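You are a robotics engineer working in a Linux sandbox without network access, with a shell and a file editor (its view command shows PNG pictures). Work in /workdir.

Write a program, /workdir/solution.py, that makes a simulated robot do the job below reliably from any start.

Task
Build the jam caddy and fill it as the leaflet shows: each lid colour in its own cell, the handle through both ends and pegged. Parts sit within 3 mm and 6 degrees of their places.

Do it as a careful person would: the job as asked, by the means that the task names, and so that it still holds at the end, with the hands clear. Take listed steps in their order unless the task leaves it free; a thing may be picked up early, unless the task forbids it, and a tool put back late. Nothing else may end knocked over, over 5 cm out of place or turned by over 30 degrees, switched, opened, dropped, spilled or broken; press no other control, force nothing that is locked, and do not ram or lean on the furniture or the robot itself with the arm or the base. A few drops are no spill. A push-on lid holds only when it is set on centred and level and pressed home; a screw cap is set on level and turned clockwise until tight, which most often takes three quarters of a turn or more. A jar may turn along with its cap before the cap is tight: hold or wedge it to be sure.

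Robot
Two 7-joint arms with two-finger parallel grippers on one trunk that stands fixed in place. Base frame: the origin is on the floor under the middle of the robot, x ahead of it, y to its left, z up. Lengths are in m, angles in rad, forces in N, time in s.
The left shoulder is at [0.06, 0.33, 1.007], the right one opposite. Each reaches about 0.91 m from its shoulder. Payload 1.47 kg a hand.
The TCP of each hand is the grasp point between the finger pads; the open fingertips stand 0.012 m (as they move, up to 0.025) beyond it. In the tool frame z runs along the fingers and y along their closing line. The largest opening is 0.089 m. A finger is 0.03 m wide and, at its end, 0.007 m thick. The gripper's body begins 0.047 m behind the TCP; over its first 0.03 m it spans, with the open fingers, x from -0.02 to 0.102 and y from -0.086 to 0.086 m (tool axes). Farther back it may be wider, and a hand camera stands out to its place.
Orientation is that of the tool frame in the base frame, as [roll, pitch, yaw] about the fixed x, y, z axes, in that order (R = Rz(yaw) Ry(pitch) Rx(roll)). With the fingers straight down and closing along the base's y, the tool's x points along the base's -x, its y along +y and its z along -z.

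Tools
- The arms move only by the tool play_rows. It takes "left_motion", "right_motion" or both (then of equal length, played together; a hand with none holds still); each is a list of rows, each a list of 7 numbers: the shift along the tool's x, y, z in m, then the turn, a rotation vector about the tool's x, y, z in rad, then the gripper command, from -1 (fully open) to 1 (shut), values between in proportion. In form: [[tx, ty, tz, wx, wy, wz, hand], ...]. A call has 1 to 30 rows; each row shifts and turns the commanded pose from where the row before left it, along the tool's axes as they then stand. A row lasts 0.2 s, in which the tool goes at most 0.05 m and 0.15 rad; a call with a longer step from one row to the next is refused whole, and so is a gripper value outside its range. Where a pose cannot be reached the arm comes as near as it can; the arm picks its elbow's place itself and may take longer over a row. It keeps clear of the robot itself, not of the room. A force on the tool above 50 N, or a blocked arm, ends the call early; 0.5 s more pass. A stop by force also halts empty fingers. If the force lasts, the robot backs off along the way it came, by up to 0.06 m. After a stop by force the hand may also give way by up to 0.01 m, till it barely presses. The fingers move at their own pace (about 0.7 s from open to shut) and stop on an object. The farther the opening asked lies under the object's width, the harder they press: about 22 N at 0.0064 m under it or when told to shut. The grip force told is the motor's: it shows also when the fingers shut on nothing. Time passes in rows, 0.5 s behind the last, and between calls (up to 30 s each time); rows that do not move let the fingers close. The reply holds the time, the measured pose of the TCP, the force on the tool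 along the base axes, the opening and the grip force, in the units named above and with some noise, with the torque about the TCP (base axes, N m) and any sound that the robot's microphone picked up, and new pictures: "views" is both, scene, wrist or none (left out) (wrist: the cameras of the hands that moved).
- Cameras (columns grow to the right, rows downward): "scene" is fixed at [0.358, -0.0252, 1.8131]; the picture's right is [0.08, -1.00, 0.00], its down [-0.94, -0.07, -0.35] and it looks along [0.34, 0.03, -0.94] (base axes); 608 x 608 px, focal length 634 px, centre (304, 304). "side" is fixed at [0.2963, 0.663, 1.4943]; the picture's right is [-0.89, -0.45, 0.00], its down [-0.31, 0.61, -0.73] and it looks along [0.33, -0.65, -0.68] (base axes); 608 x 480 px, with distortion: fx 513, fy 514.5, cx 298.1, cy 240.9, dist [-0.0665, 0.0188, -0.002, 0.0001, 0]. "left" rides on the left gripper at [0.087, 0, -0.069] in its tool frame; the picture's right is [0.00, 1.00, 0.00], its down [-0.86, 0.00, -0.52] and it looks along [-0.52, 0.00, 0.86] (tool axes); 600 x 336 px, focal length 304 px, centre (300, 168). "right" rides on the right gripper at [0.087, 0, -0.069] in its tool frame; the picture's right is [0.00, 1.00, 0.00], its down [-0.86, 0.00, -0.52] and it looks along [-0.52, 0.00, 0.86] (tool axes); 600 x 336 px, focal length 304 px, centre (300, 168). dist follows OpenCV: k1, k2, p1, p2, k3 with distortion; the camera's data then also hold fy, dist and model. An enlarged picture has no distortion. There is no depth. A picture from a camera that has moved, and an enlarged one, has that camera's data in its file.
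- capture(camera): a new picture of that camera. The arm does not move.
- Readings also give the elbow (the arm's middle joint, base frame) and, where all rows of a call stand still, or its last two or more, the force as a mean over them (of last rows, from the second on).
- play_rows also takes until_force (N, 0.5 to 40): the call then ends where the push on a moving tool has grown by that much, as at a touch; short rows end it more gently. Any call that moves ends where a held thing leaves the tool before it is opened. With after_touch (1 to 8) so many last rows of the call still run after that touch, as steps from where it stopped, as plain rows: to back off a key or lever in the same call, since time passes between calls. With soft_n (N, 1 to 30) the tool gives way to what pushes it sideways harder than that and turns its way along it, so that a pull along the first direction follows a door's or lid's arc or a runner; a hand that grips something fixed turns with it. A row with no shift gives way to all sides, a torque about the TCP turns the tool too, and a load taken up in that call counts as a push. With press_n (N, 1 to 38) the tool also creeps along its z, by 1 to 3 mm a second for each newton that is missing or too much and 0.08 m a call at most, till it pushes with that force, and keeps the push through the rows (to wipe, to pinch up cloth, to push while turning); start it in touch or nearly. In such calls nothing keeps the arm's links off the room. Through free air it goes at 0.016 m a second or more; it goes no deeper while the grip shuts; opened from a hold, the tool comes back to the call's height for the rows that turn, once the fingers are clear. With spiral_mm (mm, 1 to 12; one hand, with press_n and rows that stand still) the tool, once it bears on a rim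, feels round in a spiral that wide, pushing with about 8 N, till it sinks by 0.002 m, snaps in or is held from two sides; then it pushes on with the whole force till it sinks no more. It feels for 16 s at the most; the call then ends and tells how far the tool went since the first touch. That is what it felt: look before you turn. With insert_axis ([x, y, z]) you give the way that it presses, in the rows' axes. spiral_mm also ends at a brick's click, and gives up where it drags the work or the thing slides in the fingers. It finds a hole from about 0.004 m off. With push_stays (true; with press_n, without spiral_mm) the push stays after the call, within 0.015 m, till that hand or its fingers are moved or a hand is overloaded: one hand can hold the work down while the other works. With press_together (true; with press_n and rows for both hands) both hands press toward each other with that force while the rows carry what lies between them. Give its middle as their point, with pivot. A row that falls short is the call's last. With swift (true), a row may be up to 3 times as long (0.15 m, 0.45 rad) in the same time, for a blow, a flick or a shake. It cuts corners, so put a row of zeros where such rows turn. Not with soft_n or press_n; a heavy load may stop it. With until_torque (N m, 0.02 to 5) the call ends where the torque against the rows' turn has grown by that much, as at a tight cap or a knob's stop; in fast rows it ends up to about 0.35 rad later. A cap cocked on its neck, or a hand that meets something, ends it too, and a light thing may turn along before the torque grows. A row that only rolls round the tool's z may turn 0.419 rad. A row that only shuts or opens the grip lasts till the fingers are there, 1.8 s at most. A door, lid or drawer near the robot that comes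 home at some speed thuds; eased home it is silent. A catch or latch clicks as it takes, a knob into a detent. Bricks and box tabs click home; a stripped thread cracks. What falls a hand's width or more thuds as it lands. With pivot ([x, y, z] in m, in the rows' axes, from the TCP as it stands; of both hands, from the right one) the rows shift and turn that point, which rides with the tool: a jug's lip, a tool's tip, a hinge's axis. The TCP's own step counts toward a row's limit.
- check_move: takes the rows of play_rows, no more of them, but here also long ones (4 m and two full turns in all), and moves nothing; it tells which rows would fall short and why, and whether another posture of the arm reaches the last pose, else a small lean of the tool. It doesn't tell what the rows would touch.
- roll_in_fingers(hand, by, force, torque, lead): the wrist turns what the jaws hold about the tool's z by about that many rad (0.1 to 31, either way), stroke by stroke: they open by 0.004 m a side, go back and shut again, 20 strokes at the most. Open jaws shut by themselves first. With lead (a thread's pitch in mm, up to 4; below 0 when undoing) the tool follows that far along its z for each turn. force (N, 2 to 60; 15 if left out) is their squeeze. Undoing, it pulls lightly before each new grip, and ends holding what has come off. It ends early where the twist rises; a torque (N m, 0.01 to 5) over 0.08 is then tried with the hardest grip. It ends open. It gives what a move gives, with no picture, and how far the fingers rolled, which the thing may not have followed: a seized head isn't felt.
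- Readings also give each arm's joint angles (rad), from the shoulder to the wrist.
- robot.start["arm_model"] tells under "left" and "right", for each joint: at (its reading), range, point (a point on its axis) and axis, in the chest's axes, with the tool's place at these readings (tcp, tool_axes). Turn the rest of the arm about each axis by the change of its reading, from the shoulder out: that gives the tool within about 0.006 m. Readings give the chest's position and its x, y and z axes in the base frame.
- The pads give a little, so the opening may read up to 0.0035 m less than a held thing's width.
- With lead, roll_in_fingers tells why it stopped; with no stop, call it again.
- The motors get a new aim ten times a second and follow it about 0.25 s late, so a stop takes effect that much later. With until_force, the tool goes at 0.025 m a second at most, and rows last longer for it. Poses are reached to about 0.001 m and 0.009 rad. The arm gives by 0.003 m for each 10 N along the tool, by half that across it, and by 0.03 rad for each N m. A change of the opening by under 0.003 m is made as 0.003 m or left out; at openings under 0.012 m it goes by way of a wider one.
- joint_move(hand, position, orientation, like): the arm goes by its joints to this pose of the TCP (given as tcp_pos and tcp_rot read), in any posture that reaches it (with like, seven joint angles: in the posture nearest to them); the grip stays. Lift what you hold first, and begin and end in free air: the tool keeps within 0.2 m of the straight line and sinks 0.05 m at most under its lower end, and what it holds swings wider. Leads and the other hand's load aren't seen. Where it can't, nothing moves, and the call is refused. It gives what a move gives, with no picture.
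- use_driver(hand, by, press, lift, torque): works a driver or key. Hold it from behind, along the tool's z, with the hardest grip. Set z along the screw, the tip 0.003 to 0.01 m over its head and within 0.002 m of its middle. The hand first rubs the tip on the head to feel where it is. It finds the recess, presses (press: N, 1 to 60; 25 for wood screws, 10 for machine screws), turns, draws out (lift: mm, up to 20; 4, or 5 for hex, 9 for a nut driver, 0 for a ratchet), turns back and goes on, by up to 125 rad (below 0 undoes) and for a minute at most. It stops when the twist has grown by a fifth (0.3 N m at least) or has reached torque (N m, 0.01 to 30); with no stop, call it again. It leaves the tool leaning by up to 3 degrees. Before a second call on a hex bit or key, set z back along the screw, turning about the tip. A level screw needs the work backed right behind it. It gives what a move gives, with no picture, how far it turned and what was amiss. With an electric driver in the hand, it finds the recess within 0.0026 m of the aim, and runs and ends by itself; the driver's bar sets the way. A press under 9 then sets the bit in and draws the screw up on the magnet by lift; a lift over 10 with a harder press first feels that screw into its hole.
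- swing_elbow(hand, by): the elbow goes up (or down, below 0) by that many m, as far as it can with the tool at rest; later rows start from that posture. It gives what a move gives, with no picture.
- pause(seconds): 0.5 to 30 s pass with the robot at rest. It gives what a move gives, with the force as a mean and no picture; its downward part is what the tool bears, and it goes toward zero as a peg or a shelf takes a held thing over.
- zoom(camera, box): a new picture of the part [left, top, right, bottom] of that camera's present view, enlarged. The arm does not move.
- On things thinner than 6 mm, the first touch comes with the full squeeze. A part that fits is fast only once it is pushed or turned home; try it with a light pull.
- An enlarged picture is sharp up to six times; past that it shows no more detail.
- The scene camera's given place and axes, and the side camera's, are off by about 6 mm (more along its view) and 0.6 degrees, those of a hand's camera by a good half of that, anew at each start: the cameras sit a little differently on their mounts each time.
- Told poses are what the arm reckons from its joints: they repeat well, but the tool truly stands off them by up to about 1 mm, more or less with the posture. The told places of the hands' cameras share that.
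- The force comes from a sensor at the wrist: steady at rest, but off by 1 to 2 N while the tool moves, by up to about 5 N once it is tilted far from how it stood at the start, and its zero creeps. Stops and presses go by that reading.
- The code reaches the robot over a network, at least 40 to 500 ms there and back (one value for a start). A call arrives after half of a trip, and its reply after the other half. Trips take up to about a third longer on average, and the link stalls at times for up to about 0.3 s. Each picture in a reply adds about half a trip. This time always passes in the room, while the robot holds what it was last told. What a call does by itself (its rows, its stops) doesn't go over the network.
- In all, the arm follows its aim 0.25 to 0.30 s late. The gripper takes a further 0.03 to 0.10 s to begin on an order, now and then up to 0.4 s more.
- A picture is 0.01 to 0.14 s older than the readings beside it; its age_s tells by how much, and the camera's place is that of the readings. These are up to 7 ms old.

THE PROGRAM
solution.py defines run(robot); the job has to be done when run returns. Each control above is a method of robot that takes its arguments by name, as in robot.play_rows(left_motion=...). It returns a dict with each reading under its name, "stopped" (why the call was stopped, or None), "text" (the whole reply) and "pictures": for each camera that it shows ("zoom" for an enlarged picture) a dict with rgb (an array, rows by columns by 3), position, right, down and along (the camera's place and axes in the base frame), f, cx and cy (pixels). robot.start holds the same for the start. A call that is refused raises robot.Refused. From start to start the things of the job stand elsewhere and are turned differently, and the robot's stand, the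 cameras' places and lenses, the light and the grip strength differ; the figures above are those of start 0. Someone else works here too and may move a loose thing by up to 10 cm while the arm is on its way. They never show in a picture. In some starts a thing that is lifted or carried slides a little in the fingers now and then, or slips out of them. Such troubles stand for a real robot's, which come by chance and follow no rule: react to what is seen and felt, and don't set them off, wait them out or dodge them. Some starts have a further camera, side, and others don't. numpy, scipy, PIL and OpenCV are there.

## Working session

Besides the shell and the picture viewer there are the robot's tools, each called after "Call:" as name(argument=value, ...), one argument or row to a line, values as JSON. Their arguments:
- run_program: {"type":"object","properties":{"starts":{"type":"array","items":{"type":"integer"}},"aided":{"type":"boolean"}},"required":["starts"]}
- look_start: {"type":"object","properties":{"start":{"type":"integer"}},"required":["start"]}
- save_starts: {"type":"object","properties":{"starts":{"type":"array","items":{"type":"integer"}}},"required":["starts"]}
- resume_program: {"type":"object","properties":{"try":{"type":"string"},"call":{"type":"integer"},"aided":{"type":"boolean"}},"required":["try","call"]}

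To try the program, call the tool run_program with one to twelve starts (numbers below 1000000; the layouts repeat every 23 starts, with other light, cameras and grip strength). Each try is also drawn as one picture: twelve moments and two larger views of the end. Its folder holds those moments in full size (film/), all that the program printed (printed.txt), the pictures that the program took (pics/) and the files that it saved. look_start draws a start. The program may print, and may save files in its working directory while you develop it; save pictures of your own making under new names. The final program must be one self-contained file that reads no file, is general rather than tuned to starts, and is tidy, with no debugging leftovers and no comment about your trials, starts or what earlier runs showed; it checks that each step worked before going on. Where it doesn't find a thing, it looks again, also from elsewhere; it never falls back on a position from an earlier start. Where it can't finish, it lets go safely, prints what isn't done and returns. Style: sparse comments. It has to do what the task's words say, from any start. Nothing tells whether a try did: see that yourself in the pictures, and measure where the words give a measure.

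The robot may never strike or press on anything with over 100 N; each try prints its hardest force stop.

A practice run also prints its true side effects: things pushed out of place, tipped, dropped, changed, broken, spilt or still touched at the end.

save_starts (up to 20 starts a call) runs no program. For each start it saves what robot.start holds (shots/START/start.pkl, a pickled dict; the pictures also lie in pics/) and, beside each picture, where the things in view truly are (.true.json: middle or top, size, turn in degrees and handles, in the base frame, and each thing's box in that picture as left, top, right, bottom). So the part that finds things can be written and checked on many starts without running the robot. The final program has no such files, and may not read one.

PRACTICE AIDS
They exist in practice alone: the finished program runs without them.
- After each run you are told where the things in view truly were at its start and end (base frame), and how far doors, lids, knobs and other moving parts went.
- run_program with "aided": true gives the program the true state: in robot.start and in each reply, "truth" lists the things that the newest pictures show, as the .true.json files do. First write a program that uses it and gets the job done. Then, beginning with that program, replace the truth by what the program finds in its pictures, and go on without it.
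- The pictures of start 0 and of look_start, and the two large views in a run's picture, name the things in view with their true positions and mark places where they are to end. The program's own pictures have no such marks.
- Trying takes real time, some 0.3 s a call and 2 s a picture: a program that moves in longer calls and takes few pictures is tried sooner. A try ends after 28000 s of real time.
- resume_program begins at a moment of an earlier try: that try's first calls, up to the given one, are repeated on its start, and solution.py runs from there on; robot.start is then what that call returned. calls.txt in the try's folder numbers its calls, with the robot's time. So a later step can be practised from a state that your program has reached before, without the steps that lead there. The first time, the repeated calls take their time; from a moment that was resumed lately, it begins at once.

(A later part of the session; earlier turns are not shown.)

View /tmp/v.png

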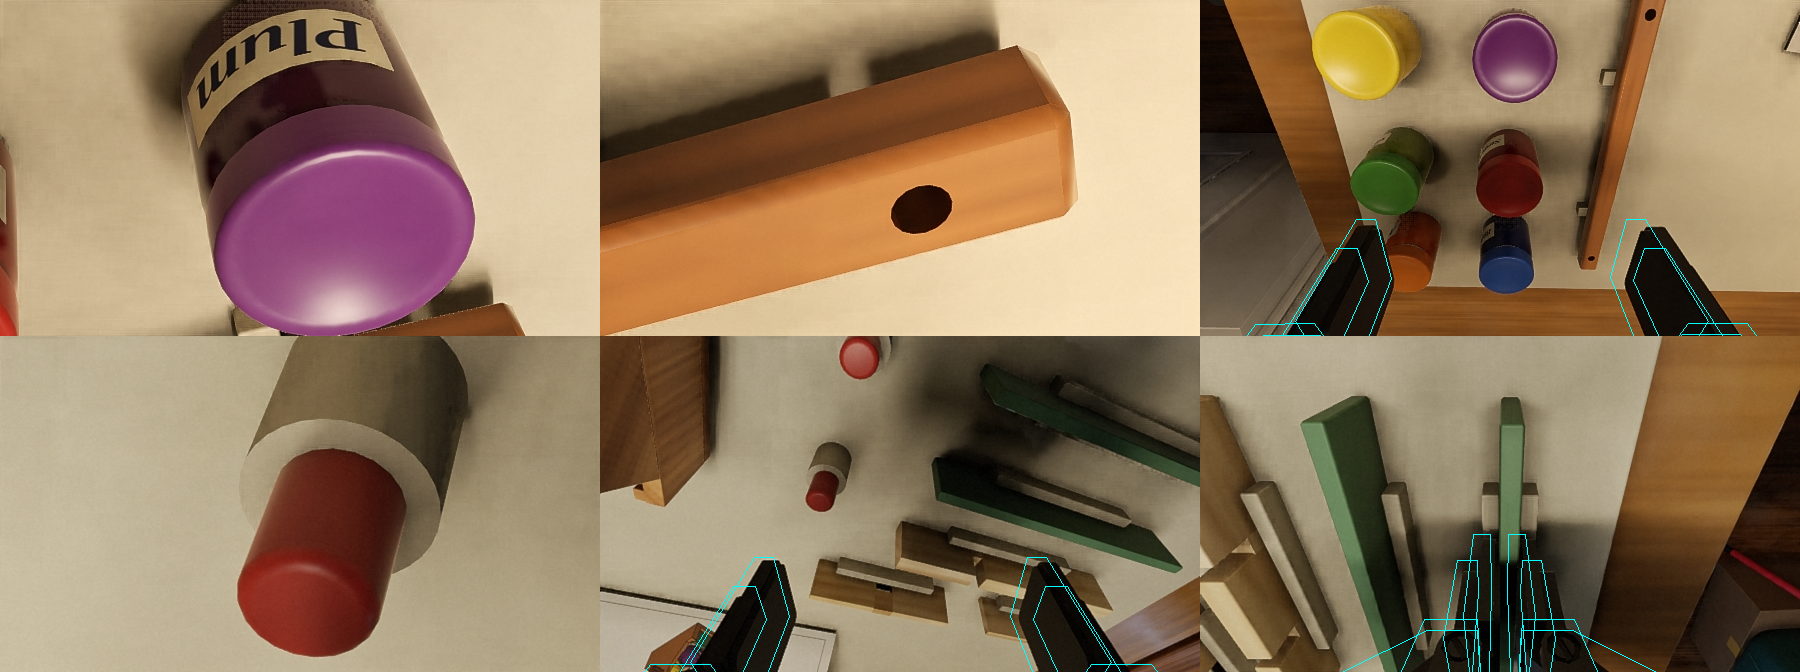

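```bash
cd /workdir && ls && cat build.sh && wc -l src/* dev/*.py
```

```text
build.sh
dev
pics
runs
shots
solution.py
src
start0
#!/bin/bash
cd /workdir; cat src/[1-8]_*.py > solution.py
if [ "$1" = dev ]; then cat src/9_dev.py >> solution.py; fi
cp solution.py dev/sol.py
  235 src/1_geometry.py
  275 src/2_vision.py
   34 dev/fitframe.py
   98 dev/geo.py
   18 dev/kin.py
   58 dev/lib.py
   11 dev/mos.py
  510 dev/sol.py
   22 dev/t1.py
   28 dev/tools.py
 1289 total
```

```bash
cd /workdir && cat src/1_geometry.py
```

```text
"""Build the jam caddy and fill it as its leaflet shows. Lengths in mm, angles in degrees."""
import itertools
from functools import lru_cache

import cv2
import numpy as np
from scipy.spatial import ConvexHull
from scipy.spatial.transform import Rotation

# ---------------------------------------------------------------- poses (4 x 4)

norm = np.linalg.norm
inv = np.linalg.inv


def twist(v):
    """Pose from a shift and a rotation vector."""
    T = np.eye(4)
    T[:3, :3] = Rotation.from_rotvec(v[3:6], degrees=True).as_matrix()
    T[:3, 3] = v[:3]
    return T


def untwist(T):
    return np.r_[T[:3, 3], Rotation.from_matrix(T[:3, :3]).as_rotvec(degrees=True)]


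def shift(x=0.0, y=0.0, z=0.0):
    T = np.eye(4)
    T[:3, 3] = x, y, z
    return T


def turn(x=0.0, y=0.0, z=0.0):
    return twist([0, 0, 0, x, y, z])


def apply(T, points):
    return np.asarray(points, float) @ T[:3, :3].T + T[:3, 3]


def heading(T):
    """Turn of a thing's long (y) axis about the vertical."""
    return np.degrees(np.arctan2(-T[0, 1], T[1, 1]))


def tilt(T):
    return np.degrees(np.arccos(np.clip(T[2, 2], -1, 1)))


def wrap(angle, period=360.0):
    return (angle + period / 2) % period - period / 2


def blend(A, B, t):
    d = untwist(inv(A) @ B)
    return A @ twist(d * t)


# ---------------------------------------------------------------- shapes

def box(x0, x1, y0, y1, z0, z1):
    return np.array(list(itertools.product((x0, x1), (y0, y1), (z0, z1))), float)


def prism(outline, y0, y1):
    return np.array([(x, y, z) for x, z in outline for y in (y0, y1)], float)


def lathe(*profile, sides=32):
    a = np.arange(sides) * 2 * np.pi / sides
    return np.vstack([np.c_[r * np.cos(a), r * np.sin(a), np.full(sides, z)] for r, z in profile])


class Shape:
    """A union of convex solids, with sample points along its edges."""

    def __init__(self, solids, step=2.0, rings=()):
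        hulls = [ConvexHull(s) for s in solids]
        self.solids = [s[h.vertices] for s, h in zip(solids, hulls)]
        self.planes = [np.unique(h.equations.round(5), axis=0) for h in hulls]
        self.balls = [(s.mean(0), norm(s - s.mean(0), axis=1).max()) for s in self.solids]
        self.corners = np.vstack(self.solids)
        self.middle = (self.corners.min(0) + self.corners.max(0)) / 2
        self.radius = norm(self.corners - self.middle, axis=1).max()
        rows = []
        for h in hulls:
            for i, j in ((i, j) for i, near in enumerate(h.neighbors) for j in near if j > i):
                n1, n2 = h.equations[i, :3], h.equations[j, :3]
                if n1 @ n2 < 0.9999:
                    a, b = h.points[np.intersect1d(h.simplices[i], h.simplices[j])]
                    length = norm(b - a)
                    count = max(1, int(length / step))
                    for t in (np.arange(count) + 0.5) / count:
                        rows.append([*(a + t * (b - a)), *((b - a) / length), *n1, *n2,
                                     n1 @ n2 < 0.6, min(1.0, length / step)])
        rows = np.array(rows)
        P, N1, N2 = rows[:, :3], rows[:, 6:9], rows[:, 9:12]
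        self.skin = np.vstack([P, self.corners])
        buried = (self.distance(P + 0.4 * N1 - 0.1 * N2) < 0) | (self.distance(P + 0.4 * N2 - 0.1 * N1) < 0)
        rows = [rows[~buried]]
        for centre, radius, up in rings:
            c, s = np.cos(np.arange(20) * np.pi / 10), np.sin(np.arange(20) * np.pi / 10)
            rows.append(np.c_[centre + radius * np.c_[c, s, 0 * c], -s, c, 0 * c,
                              np.tile([0, 0, up, 0, 0, up, 1, 1.5], (20, 1))])
        rows = np.vstack(rows)
        self.points, self.tangents, self.n1, self.n2 = (rows[:, k:k + 3] for k in (0, 3, 6, 9))
        self.sharp, self.weight = rows[:, 12] > 0, rows[:, 13]

    def distance(self, points):
        """A lower bound of each point's distance; below 0 inside."""
        return np.min([(points @ p[:, :3].T + p[:, 3]).max(1) for p in self.planes], axis=0)

    def hides(self, points, eye, margin):
        hidden = np.zeros(len(points), bool)
        rays = eye - points
        length2 = (rays ** 2).sum(1)
        for planes, (centre, radius) in zip(self.planes, self.balls):
            t = np.clip(((centre - points) * rays).sum(1) / length2, 0, 1)
            k = np.flatnonzero((norm(points + t[:, None] * rays - centre, axis=1) < radius + 4) & ~hidden)
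            if len(k):
                a = points[k] @ planes[:, :3].T + planes[:, 3] - margin
                b = rays[k] @ planes[:, :3].T
                t = -a / np.where(np.abs(b) < 1e-9, 1e-9, b)
                hidden[k] = np.where(b < 0, t, 0).max(1).clip(0) < np.where(b >= 0, t, 1).min(1).clip(None, 1)
        return hidden


def gap(shape_a, pose_a, shape_b, pose_b):
    """Clearance between two placed shapes, up to 30."""
    best = 30.0
    for a, b, T in ((shape_a, shape_b, inv(pose_b) @ pose_a), (shape_b, shape_a, inv(pose_a) @ pose_b)):
        if norm(apply(T, a.middle) - b.middle) > a.radius + b.radius + best:
            break
        P = apply(T, a.skin)
        P = P[((P > b.corners.min(0) - best) & (P < b.corners.max(0) + best)).all(1)]
        if len(P):
            best = min(best, b.distance(P).min())
    return best


# The caddy's axes: x across it (away from the robot), y along it, z up from its underside.
BOARD_Z = 731.0
FLOOR, WALL, PEAK = 8.0, 46.0, 127.8
GABLE_IN, GABLE_OUT = 85.4, 93.3
SLAT_X, NOTCH_Y, CELL_X, CELL_Y = 59.15, 27.85, 30.8, 55.65
HOLE_Z, PEG_Y = 108.7, 107.0
PLANK_H, JAR_H, PEG_SHAFT, PEG_H = 34.0, 58.0, 22.0, 40.0
BOTH = (1, -1)


def frame_solids():
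    solids = [box(-70.4, 70.4, -GABLE_OUT, GABLE_OUT, 0, FLOOR)]
    for s in BOTH:
        inner, outer, rib = s * GABLE_IN, s * GABLE_OUT, s * 80.5
        solids += [box(-70.2, 70.2, inner, outer, FLOOR, WALL),
                   prism([(-52.3, WALL), (52.3, WALL), (22, 99.9), (-22, 99.9)], inner, outer),
                   prism([(-22, 117.5), (22, 117.5), (15, PEAK), (-15, PEAK)], inner, outer)]
        for t in BOTH:
            solids += [box(t * 63.3, t * 70.2, rib, inner, FLOOR, WALL),
                       box(t * 6.5, t * 55.0, rib, inner, FLOOR, WALL),
                       box(t * 8.6, t * 22, inner, outer, 99.9, 117.5)]
    return solids


def rails(inner, half_length):
    return Shape([box(s * inner, s * (inner + 6.8), -half_length, half_length, 0, 12) for s in BOTH])


SHAPES = {
    "board": Shape([box(-260, 260, -470, 470, -9, 0)], step=40),
    "frame": Shape(frame_solids()),
    "slat": Shape([box(-3.4, 3.4, -84.7, 84.7, 0, PLANK_H)]),
    "long divider": Shape([box(-5.9, 5.9, -84.7, 84.7, 0, 16.7), box(-5.9, 5.9, -24.2, 24.2, 16.7, PLANK_H)]
                          + [box(-5.9, 5.9, s * 31.5, s * 84.7, 16.7, PLANK_H) for s in BOTH]),
    "short divider": Shape([box(-2.9, 2.9, -54.5, 54.5, 17.3, PLANK_H)]
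                           + [box(-2.9, 2.9, s * 6.6, s * 54.5, 0, 17.3) for s in BOTH]),
    "jar": Shape([lathe((21, 0), (23, 2), (23, 43), (21, 45)), lathe((22.5, 45), (22.5, 56.5), (21, JAR_H))]),
    "handle": Shape([np.vstack([box(-7.9, 7.9, -116.5, 116.5, 0.1, 15.9), box(-6, 6, -119, 119, 2, 14)])],
                    rings=[((0, s * PEG_Y, z), 3.6, up) for s in BOTH for z, up in ((15.9, 1), (0.1, -1))]),
    "peg": Shape([lathe((2, 0), (3, 2), (3, PEG_SHAFT), sides=16),
                  lathe((7, PEG_SHAFT), (7, PEG_H - 1.5), (5.5, PEG_H), sides=24)], step=1.0),
}
HOLDERS = {
    "slat": rails(4.4, 50), "long divider": rails(6.9, 50), "short divider": rails(3.9, 40),
    "handle": Shape([box(-15, 15, s * 55, s * 65, -10, 0) for s in BOTH]),
    "peg": Shape([lathe((10.5, -1), (10.5, PEG_SHAFT))]),
}

# ---------------------------------------------------------------- the hand

OPEN = 89.0
POINT_DOWN = turn(y=180)
HAND_CAMERA = shift(87, 0, -69) @ turn(y=-31.21) @ turn(z=90)


def tip_reach(opening):
    """How far the fingertips stand beyond the TCP."""
    return np.sqrt(58 ** 2 - (opening / 2 - 7) ** 2) - 33.1


@lru_cache(maxsize=None)
def hand_shape(opening):
    y, z = opening / 2, tip_reach(opening)
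    corner_y, corner_z = np.interp(opening, (0, 46, OPEN), (55, 73, 87)), np.interp(opening, (0, OPEN), (-36, -62))
    solids = [np.vstack([box(-21, 21, -48, 48, -47, -48), box(-29, 29, -50, 50, -90, -91),
                         box(-38, 38, -44, 44, -145, -146)]),
              lathe((46, -146), (50, -290), sides=8),
              box(-56, -28, -17, 17, -120, -79),
              prism([(95, -63), (111, -86), (88, -98), (74, -75)], -14, 14),
              prism([(33, -126), (33, -112), (80, -82), (87, -92)], -6, 6)]
    for s in BOTH:
        knuckle = box(-1, 1, s * (y + 3), s * (y + 18), z - 52, z - 37)
        solids += [box(-15.5, 15.5, s * y, s * (y + 6.5), z - 38, z),
                   box(-8.5, 8.5, s * (y + 5), s * (y + 12.5), z - 40, z - 7),
                   np.vstack([knuckle * (13, 1, 1), box(-13, 13, s * 12, s * 28, -60, -55)]),
                   np.vstack([knuckle * (8, 1, 1),
                              box(-8, 8, s * (corner_y - 10), s * corner_y, corner_z - 8, corner_z + 3),
                              box(-8, 8, s * 44, s * 50, corner_z - 25, corner_z - 20)])]
    return Shape(solids, step=4.0)


def hand_at(opening):
    return hand_shape(int(round(np.clip(opening, 0, OPEN))))


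class Thing:
    """pose is given in the parent's axes: the base (None), a hand's name, or another thing."""

    def __init__(self, kind, pose, colour=None, shape=None, parent=None):
        self.kind, self.pose, self.colour, self.parent = kind, pose, colour, parent
        self.shape = shape or SHAPES[kind]
        self.name = f"{colour} jar" if kind == "jar" else kind
```

```bash
cd /workdir && cat src/2_vision.py && cat dev/t1.py dev/tools.py dev/lib.py dev/kin.py
```

```text
# ---------------------------------------------------------------- pictures

# Hue range and saturation range, after balancing on the cream board.
COLOURS = {
    "red": (-14, 13, 0.45, 1), "orange": (15, 40, 0.55, 1), "yellow": (46, 68, 0.42, 1),
    "green": (80, 130, 0.35, 1), "blue": (205, 245, 0.42, 1), "purple": (262, 315, 0.3, 1),
    "wood": (8, 42, 0.24, 1), "pine": (22, 54, 0.11, 0.68), "paint": (85, 175, 0.14, 1),
    "any": (-180, 180, 0.2, 1),
}
LIDS = ("red", "orange", "yellow", "green", "blue", "purple")
OPPONENT = np.array([[0.33, 0.33, 0.33], [1.2, -1.2, 0], [0.7, 0.7, -1.4]], np.float32).T


class View:
    """One picture, with where its camera and both hands stood."""

    def __init__(self, camera, picture, mount, hands):
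        self.camera, self.mount, self.hands = camera, mount, hands
        self.rgb = np.asarray(picture["rgb"])[..., :3]
        self.told = shift(*np.asarray(picture["position"]) * 1000)
        axes = np.array([picture["right"], picture["down"], picture["along"]]).T
        self.told[:3, :3] = Rotation.from_matrix(axes).as_matrix()
        self.f, self.centre = picture["f"], np.array([picture["cx"], picture["cy"]]) - 0.5
        self.size = np.array(self.rgb.shape[1::-1])
        self.nudge = np.eye(4)
        self.balance(np.array([1.0, 0.89, 0.7]))

    def balance(self, cream):
        image = cv2.GaussianBlur(self.rgb.astype(np.float32), (0, 0), 0.7)
        self.image = (image * (np.mean(cream) / cream)).astype(np.float32)
        self.hsv = cv2.cvtColor(self.image + 2, cv2.COLOR_RGB2HSV)

    def cream(self, x, y):
        """The commonest pale colour over a patch of the board's plane, or None."""
        X, Y = np.meshgrid(np.linspace(*x, 90), np.linspace(*y, 150))
        uv, depth = self.project(np.c_[X.ravel(), Y.ravel(), np.full(X.size, BOARD_Z)])
        uv = uv[self.inside(uv) & (depth > 0)].round().astype(int)
        c = self.rgb[uv[:, 1], uv[:, 0]].astype(float)
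        c = c[(c.min(1) > 50) & (c.max(1) < 250) & (c[:, 2] > 0.5 * c[:, 0]) & (c[:, 2] < 0.93 * c[:, 0])]
        return np.median(c / c[:, :1], axis=0) if len(c) > 300 else None

    @property
    def pose(self):
        return self.told @ self.mount.pose @ self.nudge

    def project(self, points):
        c = apply(inv(self.pose), points)
        depth = c[..., 2]
        return c[..., :2] / np.maximum(depth, 1.0)[..., None] * self.f + self.centre, depth

    def ground(self, uv, z):
        """Where the rays through these pixels meet the level z."""
        T = self.pose
        uv = (np.asarray(uv, float) - self.centre) / self.f
        rays = np.concatenate([uv, np.ones_like(uv[..., :1])], axis=-1) @ T[:3, :3].T
        return T[:3, 3] + rays * ((z - T[2, 3]) / np.minimum(rays[..., 2:], -1e-3))

    def inside(self, uv, border=2):
        return ((uv >= border) & (uv <= self.size - 1 - border)).all(-1)

    def place(self, thing):
        if thing.parent is None:
            return thing.pose
        if isinstance(thing.parent, str):
            return self.hands[thing.parent][0] @ thing.pose
        return self.place(thing.parent) @ thing.pose

    def colour(self, name):
        h0, h1, s0, s1 = COLOURS[name]
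        hue, sat, value = cv2.split(self.hsv)
        off = np.abs(wrap(hue - (h0 + h1) / 2)) - (h1 - h0) / 2
        return (np.clip(1 - off / 6, 0, 1) * np.clip((sat / s0 - 0.7) / 0.6, 0, 1)
                * np.clip(1 - (sat - s1) / 0.1, 0, 1) * np.clip(value / 10 - 1, 0, 1)).astype(np.float32)

    def outlines(self, shape, T):
        """Each solid's outline in pixels."""
        out = []
        for solid in shape.solids:
            uv, depth = self.project(apply(T, solid))
            if depth.min() > 12:
                out.append(cv2.convexHull(uv.clip(-5000, 5000).astype(np.float32))[:, 0])
        return out

    def cover(self, placed, grow=0):
        mask = np.zeros(self.rgb.shape[:2], np.uint8)
        for shape, T in placed:
            for outline in self.outlines(shape, T):
                cv2.fillConvexPoly(mask, (outline * 8).round().astype(np.int32), 1, shift=3)
        return cv2.dilate(mask, np.ones((2 * grow + 1,) * 2, np.uint8)) > 0

    def hand_shapes(self):
        return [(hand_at(opening), T) for T, opening in self.hands.values()]

    def edges(self, thing, others):
        """The thing's edge samples that show in this picture: indices, points, pixels, normals, pixels per mm."""
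        shape, T, camera = thing.shape, self.place(thing), self.pose
        eye = apply(inv(T), camera[:3, 3])
        rays = eye - shape.points
        rays /= norm(rays, axis=1)[:, None]
        a, b = (rays * shape.n1).sum(1), (rays * shape.n2).sum(1)
        outline = a * b < 0
        k = np.flatnonzero((outline | (shape.sharp & (a > 0.1) & (b > 0.1)))
                           & (np.abs((rays * shape.tangents).sum(1)) < 0.96))
        X = apply(T, shape.points[k])
        uv, depth = self.project(X)
        keep = self.inside(uv, 5) & (depth > 30) & (X[:, 2] > BOARD_Z + 2.5)
        keep[keep] = ~shape.hides(shape.points[k[keep]], eye, -0.2)
        blockers = [(o.shape, self.place(o), -0.2 if o.parent is thing else 0.6) for o in others if o is not thing]
        for other, placed, margin in blockers + [(s, p, 1.2) for s, p in self.hand_shapes()]:
            back = inv(placed)
            keep[keep] = ~other.hides(apply(back, X[keep]), apply(back, camera[:3, 3]), margin)
        k, X, uv, depth = k[keep], X[keep], uv[keep], depth[keep]
        along = self.project(X + 0.1 * shape.tangents[k] @ T[:3, :3].T)[0] - uv
        normals = np.c_[-along[:, 1], along[:, 0]] / norm(along, axis=1)[:, None]
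        return k, X, uv, normals, self.f / depth, np.where(outline[k], 1.0, 0.5) * shape.weight[k]

    def nearest_edge(self, uv, normals, reach):
        """Offset along each normal to the best colour step within reach (pixels), and its contrast."""
        span = np.ceil(reach.max())
        d = np.arange(-span - 1.5, span + 2, 0.5)
        tangents = np.c_[normals[:, 1], -normals[:, 0]]
        profile = 0
        for side in (-1.5, 0, 1.5):
            q = (uv[:, None] + normals[:, None] * d[:, None] + side * tangents[:, None]).astype(np.float32)
            profile = profile + cv2.remap(self.image, q[..., 0], q[..., 1], cv2.INTER_CUBIC,
                                          borderMode=cv2.BORDER_REPLICATE) / 3
        step = norm((profile[:, 2:] - profile[:, :-2]) @ OPPONENT, axis=2)
        contrast = step[:, 1:-1] / (profile[:, 2:-2].mean(2) + 25)
        peak = (step[:, 1:-1] >= step[:, 2:]) & (step[:, 1:-1] > step[:, :-2])
        d = d[2:-2]
        score = peak * np.minimum(contrast, 0.2 + 0.2 * contrast) * np.exp(-(d / reach[:, None]) ** 2)
        k, i = score.argmax(1), np.arange(len(uv))
        a, b, c = step[i, k], step[i, k + 1], step[i, k + 2]
        found = (score[i, k] > 0) & (np.abs(d[k]) < 1.5 * reach)
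        return (d[k] + 0.25 * (a - c) / np.minimum(a - 2 * b + c, -1e-6)) * found, contrast[i, k] * found


class Mount:
    """How a camera truly sits, against where it is told to be."""

    def __init__(self):
        self.pose = np.eye(4)


FINE = (2.5, 2, 1.5, 1.2, 0.9, 0.7, 0.6)
COARSE = (6, 5, 4, 3) + FINE


def fit(views, used, world, free, reaches=FINE):
    """Move the free things, mounts and views until the edges of the used things match the pictures.

    free maps each of them to the spread of its six degrees of freedom, in its own axes.
    Returns, for each used thing, the share of its edge samples that match and their number.
    """
    slot = {key: slice(6 * i, 6 * i + 6) for i, key in enumerate(free)}
    field = {key: "nudge" if isinstance(key, View) else "pose" for key in free}
    first = {key: getattr(key, field[key]).copy() for key in free}
    stiffness = np.concatenate([1 / np.maximum(np.array(s, float), 1e-4) ** 2 for s in free.values()] or [[]])
    tally = {}

    def slopes(T, X, direction):
        local, pull = apply(inv(T), X), direction @ T[:3, :3]
        return np.c_[pull, np.radians(np.cross(local, pull))]

    for reach in reaches:
        rows = []
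        for view, thing in itertools.product(views, used):
            k, X, uv, normals, scale, weight = view.edges(thing, world)
            if len(k) < 4:
                continue
            window = np.maximum(reach * scale, 1.5)
            offset, contrast = view.nearest_edge(uv, normals, window)
            camera = view.pose
            across = np.c_[normals, -((uv - view.centre) / view.f * normals).sum(1)] @ camera[:3, :3].T
            J = np.zeros((len(k), len(stiffness)))
            link = thing
            while isinstance(link, Thing):
                if link in slot:
                    J[:, slot[link]] = slopes(view.place(link), X, across)
                link = link.parent
            for key in (view, view.mount):
                if key in slot:
                    J[:, slot[key]] = -slopes(camera, X, across)
            noise = 2.5 ** 2 * (0.2 ** 2 + (0.25 / scale) ** 2)
            rows.append((J, offset / scale, weight * np.clip(contrast / 0.12, 0, 1) ** 2 / noise,
                         0.45 * window / scale, contrast, weight, np.full(len(k), used.index(thing)),
                         np.maximum(0.6, 0.8 / scale)))
        if not rows:
            return {thing: (0.0, 0) for thing in used}
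        J, miss, trust, width, contrast, weight, owner, allowed = (np.concatenate(c) for c in zip(*rows))
        delta = np.zeros(len(stiffness))
        if free:
            drift = np.concatenate([untwist(inv(first[key]) @ getattr(key, field[key])) for key in free])
            for _ in range(6):
                w = trust / (1 + ((miss - J @ delta) / width) ** 2) ** 2
                delta = np.linalg.solve(J.T @ (J * w[:, None]) + np.diag(stiffness),
                                        J.T @ (w * miss) - stiffness * drift)
            for key in free:
                setattr(key, field[key], getattr(key, field[key]) @ twist(delta[slot[key]]))
        good = (np.abs(miss - J @ delta) < allowed) & (contrast > 0.05)
        for i, thing in enumerate(used):
            total = weight[owner == i].sum()
            tally[thing] = (weight[good & (owner == i)].sum() / max(total, 1e-6), int((owner == i).sum()))
    return tally


def spot(view, shape, like, known, guess, reach, turns=(0,), cell=1.5):
    """Slide and turn the shape's outline over a colour map, near the guess. Returns the best pose and its score.

    like is the map; known marks the pixels that count.
    """
    middle = apply(guess, shape.middle)
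    level = middle[2]
    candidates = []
    for angle in turns:
        T = shift(*middle) @ turn(z=angle) @ shift(*-middle) @ guess
        candidates.append((T, [(view.ground(o, level)[:, :2] - middle[:2]) / cell for o in view.outlines(shape, T)]))
    if not all(outlines for _, outlines in candidates):
        return guess, 0.0
    band = max(2, int(round(min(5.0, shape.radius / 5) / cell)))
    half = int(min(np.abs(np.vstack([o for _, outlines in candidates for o in outlines])).max(), 400)) + band + 2
    slide = int(np.ceil(reach / cell))
    axis = np.arange(-half - slide, half + slide + 1) * cell
    X, Y = np.meshgrid(middle[0] + axis, middle[1] + axis)
    uv, depth = view.project(np.dstack([X, Y, np.full(X.shape, level)]))
    uv = uv.astype(np.float32)
    counts = cv2.remap(known.astype(np.float32), uv[..., 0], uv[..., 1], cv2.INTER_LINEAR) * (depth > 1)
    like = cv2.remap(like, uv[..., 0], uv[..., 1], cv2.INTER_LINEAR) * counts
    best = guess, 0.0
    for T, outlines in candidates:
        body = np.zeros((2 * half + 1,) * 2, np.uint8)
        for outline in outlines:
            cv2.fillConvexPoly(body, ((outline + half) * 16).round().astype(np.int32), 1, shift=4)
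        ring = cv2.dilate(body, cv2.getStructuringElement(cv2.MORPH_ELLIPSE, (2 * band + 1,) * 2)) - body
        score = 0
        for mask, sign in ((body, 1), (ring, -1)):
            hit, seen = (cv2.matchTemplate(m, mask.astype(np.float32), cv2.TM_CCORR) for m in (like, counts))
            score = score + sign * hit / (0.85 * seen + 0.15 * mask.sum())
        row, column = np.unravel_index(score.argmax(), score.shape)
        if score[row, column] > best[1]:
            best = shift((column - slide) * cell, (row - slide) * cell) @ T, float(score[row, column])
    return best


def blobs(like, least):
    """Centre, area and pixels of each patch of a colour map."""
    count, labels, stats, centres = cv2.connectedComponentsWithStats((like > 0.5).astype(np.uint8))
    order = [i for i in np.argsort(-stats[:, 4]) if i and stats[i, 4] >= least]
    return [(centres[i], stats[i, 4], np.argwhere(labels == i)[:, ::-1]) for i in order[:12]]


def read_plan(view, axes):
    """The lid colours of the leaflet's view from above: {(row, column): colour}, rows from near, columns from right."""
    discs = {c: [(p, a) for p, a, _ in blobs(view.colour(c), 12)] for c in LIDS if c != "orange"}
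    cells = list(itertools.product(range(2), range(3)))
    for anchor, area in discs["blue"]:
        size = np.sqrt(area)
        picks = {}
        for colour, found in discs.items():
            near = [(a, tuple(p)) for p, a in found if norm(p - anchor) < 5.5 * size and 0.35 < a / area < 3]
            if near:
                picks[colour] = max(near)[1]
        if len(picks) < len(discs):
            continue
        P = apply(inv(axes), view.ground(list(picks.values()), BOARD_Z + 30))[:, :2]
        for layout in itertools.permutations(cells, len(picks)):
            A = np.c_[np.array(layout), np.ones(len(layout))]
            (row, column, _), *_ = solution = np.linalg.lstsq(A, P, rcond=None)
            if (row[0] > 1.5 * abs(row[1]) and column[1] > 1.5 * abs(column[0])
                    and np.abs(A @ solution[0] - P).max() < 0.15 * column[1]):
                plan = dict(zip(layout, picks))
                return {cell: plan.get(cell, "orange") for cell in cells}
    return None


from tools import *
import time
M={c:Mount() for c in ('left','right','scene','side')}
A=[load(f'../runs/005_start0/v{i}.pkl',M) for i in range(9)]
F=Thing('frame',shift(633,-4,731)@turn(z=1))
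t=time.time()
v=A[0]; F.pose,sc=spot(v,F.shape,v.colour('wood'),~v.cover(v.hand_shapes(),6),F.pose,25,np.arange(-6,7,2)); print(untwist(F.pose),sc,time.time()-t)
print(fit(A,[F],[F],{F:[8,8,2,0,0,3],M['left']:[3,3,3,.4,.4,.4]},COARSE).values(),time.time()-t)
print(untwist(F.pose),untwist(M['left'].pose))
print(fit(A,[F],[F],{F:[8,8,2,0,0,3],M['left']:[3,3,3,.4,.4,.4],**{v:[.4,.4,.4,.05,.05,.05] for v in A}}).values())
print(untwist(F.pose),untwist(M['left'].pose)); print(np.array([untwist(v.nudge) for v in A]))
R=[load(f'../runs/006_start0/r{i}.pkl',M) for i in range(7)]
J=[Thing('jar',shift(x,y,731),c) for x,y,c in [(683,-294,'red'),(597,-378,'orange'),(684,-209,'purple'),(598,-293,'green'),(682,-379,'blue'),(599,-208,'yellow')]]
H=Thing('handle',shift(763,-290,741)@turn(z=-.85)); F.pose=shift(624.9,1.3,731)@turn(z=-1.22)
W=J+[H,F]
print(fit(R,W,W,{M['right']:[3,3,3,.4,.4,.4]},COARSE).values())
print(fit(R,W,W,{M['right']:[3,3,3,.4,.4,.4],**{j:[1,1,0,0,0,0] for j in J},H:[1,1,0,0,0,.3],**{v:[.4,.4,.4,.05,.05,.05] for v in R}}).values())
print(untwist(M['right'].pose),untwist(H.pose))
P=Thing('peg',shift(673,161,732)); C=Thing('holder',P.pose.copy(),shape=HOLDERS['peg'])
V=[load(f'../runs/006_start0/{n}.pkl',M) for n in ('p5','p6','d6')]
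print(fit(V,[P,C],[P,C],{P:[2,2,0,0,0,0],C:[2,2,0,0,0,0]}).values(),untwist(P.pose),untwist(C.pose))
mosaic([overlay(R[i],W,W,True) for i in (1,3,4)]+[overlay(V[1],[P,C],[P,C]),overlay(V[0],[P,C],[P,C],True),overlay(load('../runs/007_start0/h3.pkl',M),[],[],True)],3)
import sys,pickle; sys.path.insert(0,'/workdir/dev')
from sol import *
np.set_printoptions(precision=2,suppress=True,linewidth=170)
def hands_of(st):
    out={}
    for h in ('left','right'):
        T=shift(*np.array(st[h+'_tcp_pos'])*1000); T[:3,:3]=Rotation.from_euler('xyz',st[h+'_tcp_rot']).as_matrix()
        out[h]=(T,st[h+'_width']*1000)
    return out
def load(f,mounts):
    p=pickle.load(open(f,'rb')); return View(p['cam'],p,mounts[p['cam']],hands_of(p['state']))
def overlay(v,used,world,hand=False):
    im=v.rgb.copy()
    if hand:
        for s,T in v.hand_shapes():
            for o in v.outlines(s,T): cv2.polylines(im,[o.astype(np.int32)],True,(0,255,255),1)
    for t in used:
        k,X,uv,n,sc,w=v.edges(t,world)
        if len(k)==0: continue
        off,c=v.nearest_edge(uv,n,np.maximum(.7*sc,1.5))
        for a,o,cc,s in zip(uv,off,c,sc):
            cv2.circle(im,(int(a[0]*16),int(a[1]*16)),10,(0,255,0) if abs(o/s)<max(.4,.6/s) and cc>.05 else (255,0,255),-1,cv2.LINE_AA,4)
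    return im
def mosaic(ims,cols,out='/tmp/v.png'):
    h=max(i.shape[0] for i in ims); w=max(i.shape[1] for i in ims)
    ims=[cv2.copyMakeBorder(i,0,h-i.shape[0],0,w-i.shape[1],0) for i in ims]
    while len(ims)%cols: ims.append(ims[0]*0)
    cv2.imwrite(out,np.vstack([np.hstack(ims[i:i+cols]) for i in range(0,len(ims),cols)])[...,::-1])
import numpy as np, pickle
from scipy.spatial.transform import Rotation as Rot
from PIL import Image
def Rz(a): return Rot.from_euler('z',a).as_matrix()
def Ry(a): return Rot.from_euler('y',a).as_matrix()
def Rx(a): return Rot.from_euler('x',a).as_matrix()
DOWN=np.diag([-1.,1,-1])
def ori(yaw=0,lean=0): return Rz(np.radians(yaw))@DOWN@Ry(np.radians(lean))
class Bot:
    def __init__(s,robot):
        s.r=robot; s.last=dict(robot.start); s.g={'left':-1,'right':-1}; s.log=[]
    def upd(s,r):
        s.last.update(r); return r
    def pose(s,h): return np.array(s.last[h+'_tcp_pos']),Rot.from_euler('xyz',s.last[h+'_tcp_rot']).as_matrix()
    def rows(s,h,p,R,step=0.04,g=None,start=None):
        p0,R0=start or s.pose(h); p=np.array(p,float)
        w=Rot.from_matrix(R0.T@R).as_rotvec()
        n=max(1,int(np.ceil(max(np.linalg.norm(p-p0)/step,np.linalg.norm(w)/0.14))))
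        out=[]
        for i in range(n):
            Ri=R0@Rot.from_rotvec(w*i/n).as_matrix()
            out.append([*map(float,Ri.T@(p-p0)/n),*map(float,w/n),s.g[h] if g is None else g])
        return out
    def go(s,h,p,R=None,step=0.04,**kw):
        if R is None: R=s.pose(h)[1]
        rows=s.rows(h,p,R,step)
        for i in range(0,len(rows),30):
            r=s.upd(s.r.play_rows(**{h+'_motion':rows[i:i+30]},**kw))
        q,Q=s.pose(h)
        print(f"go {h} {np.round(p,4)} err {np.round((q-p)*1000,1)} rot {np.round(np.degrees(Rot.from_matrix(Q@R.T).as_rotvec()),2)} F {r[h+'_ft_force']} w {r[h+'_width']} j {r[h+'_joint angles']} stop {r['stopped']}")
        return r
    def grip(s,h,w):
        s.g[h]=float(np.clip(1-2*w/0.089,-1,1))
        r=s.upd(s.r.play_rows(**{h+'_motion':[[0,0,0,0,0,0,s.g[h]]]}))
        print('grip',h,w,r[h+'_width'],r[h+'_grip_force'],r[h+'_ft_force']); return r
    def shot(s,cam,name,box=None):
        r=s.r.capture(camera=cam) if box is None else s.r.zoom(camera=cam,box=[int(b) for b in box])
        p=r['pictures'][cam if box is None else 'zoom']
        Image.fromarray(p['rgb']).save(name+'.png')
        p=dict(p,cam=cam,state={k:v for k,v in s.last.items() if k not in('pictures','text')})
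        pickle.dump(p,open(name+'.pkl','wb')); return p
def proj(p,X):
    d=np.asarray(X)-p['position']; z=d@p['along']
    return np.stack([p['cx']+p['f']*(d@p['right'])/z,p['cy']+p['f']*(d@p['down'])/z],-1)
CAM=np.array([0.087,0,-0.069]); CA=np.array([-0.5182,0,0.8553])
def view(target,R,dist):
    return np.array(target)-R@(CAM+CA*dist)
def box(p,X,m=5):
    u=proj(p,X); lo=u.min(0)-m; hi=u.max(0)+m
    H,W=p['rgb'].shape[:2]
    return [max(0,lo[0]),max(0,lo[1]),min(W,hi[0]),min(H,hi[1])]
def camof(b,h):
    p,R=b.pose(h)
    return dict(position=p+R@CAM,right=R[:,1],down=R@np.array([-0.8553,0,-0.5182]),along=R@CA,f=304.1,cx=300,cy=168)
def zoomat(b,h,X,name,z):
    u=proj(camof(b,h),np.array(X)); w,hh=600/z,336/z
    l=np.clip(u[0]-w/2,0,600-w); t=np.clip(u[1]-hh/2,0,336-hh)
    return b.shot(h,name,[l,t,l+w,t+hh])
import pickle, numpy as np
from scipy.spatial.transform import Rotation as Rot
d=pickle.load(open('/workdir/shots/0/start.pkl','rb'))
M=d['arm_model']; CH=np.array(d['chest position'])
def fk(side,q,all=False):
    m=M[side]; P=np.array(m['point']); A=np.array(m['axis']); A/=np.linalg.norm(A,axis=1)[:,None]
    R=np.eye(3); t=np.zeros(3); pts=[]; axs=[]
    for i in range(7):
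        pts.append(R@P[i]+t+CH); axs.append(R@A[i])
        r=Rot.from_rotvec(A[i]*(q[i]-m['at'][i])).as_matrix()
        t=R@(P[i]-r@P[i])+t; R=R@r
    p=R@np.array(m['tcp'])+t+CH; Rt=R@np.array(m['tool_axes']).T
    return (p,Rt,np.array(pts),np.array(axs)) if all else (p,Rt)
if __name__=='__main__':
    for s in ['left','right']:
        p,R,pts,axs=fk(s,M[s]['at'],True)
        print(p,np.round(R,3)); print(np.round(pts,4))
        print('upper',np.linalg.norm(pts[3]-pts[1]),'fore',np.linalg.norm(pts[4]-pts[3]),'wrist in tool',R.T@(pts[4]-p))
```

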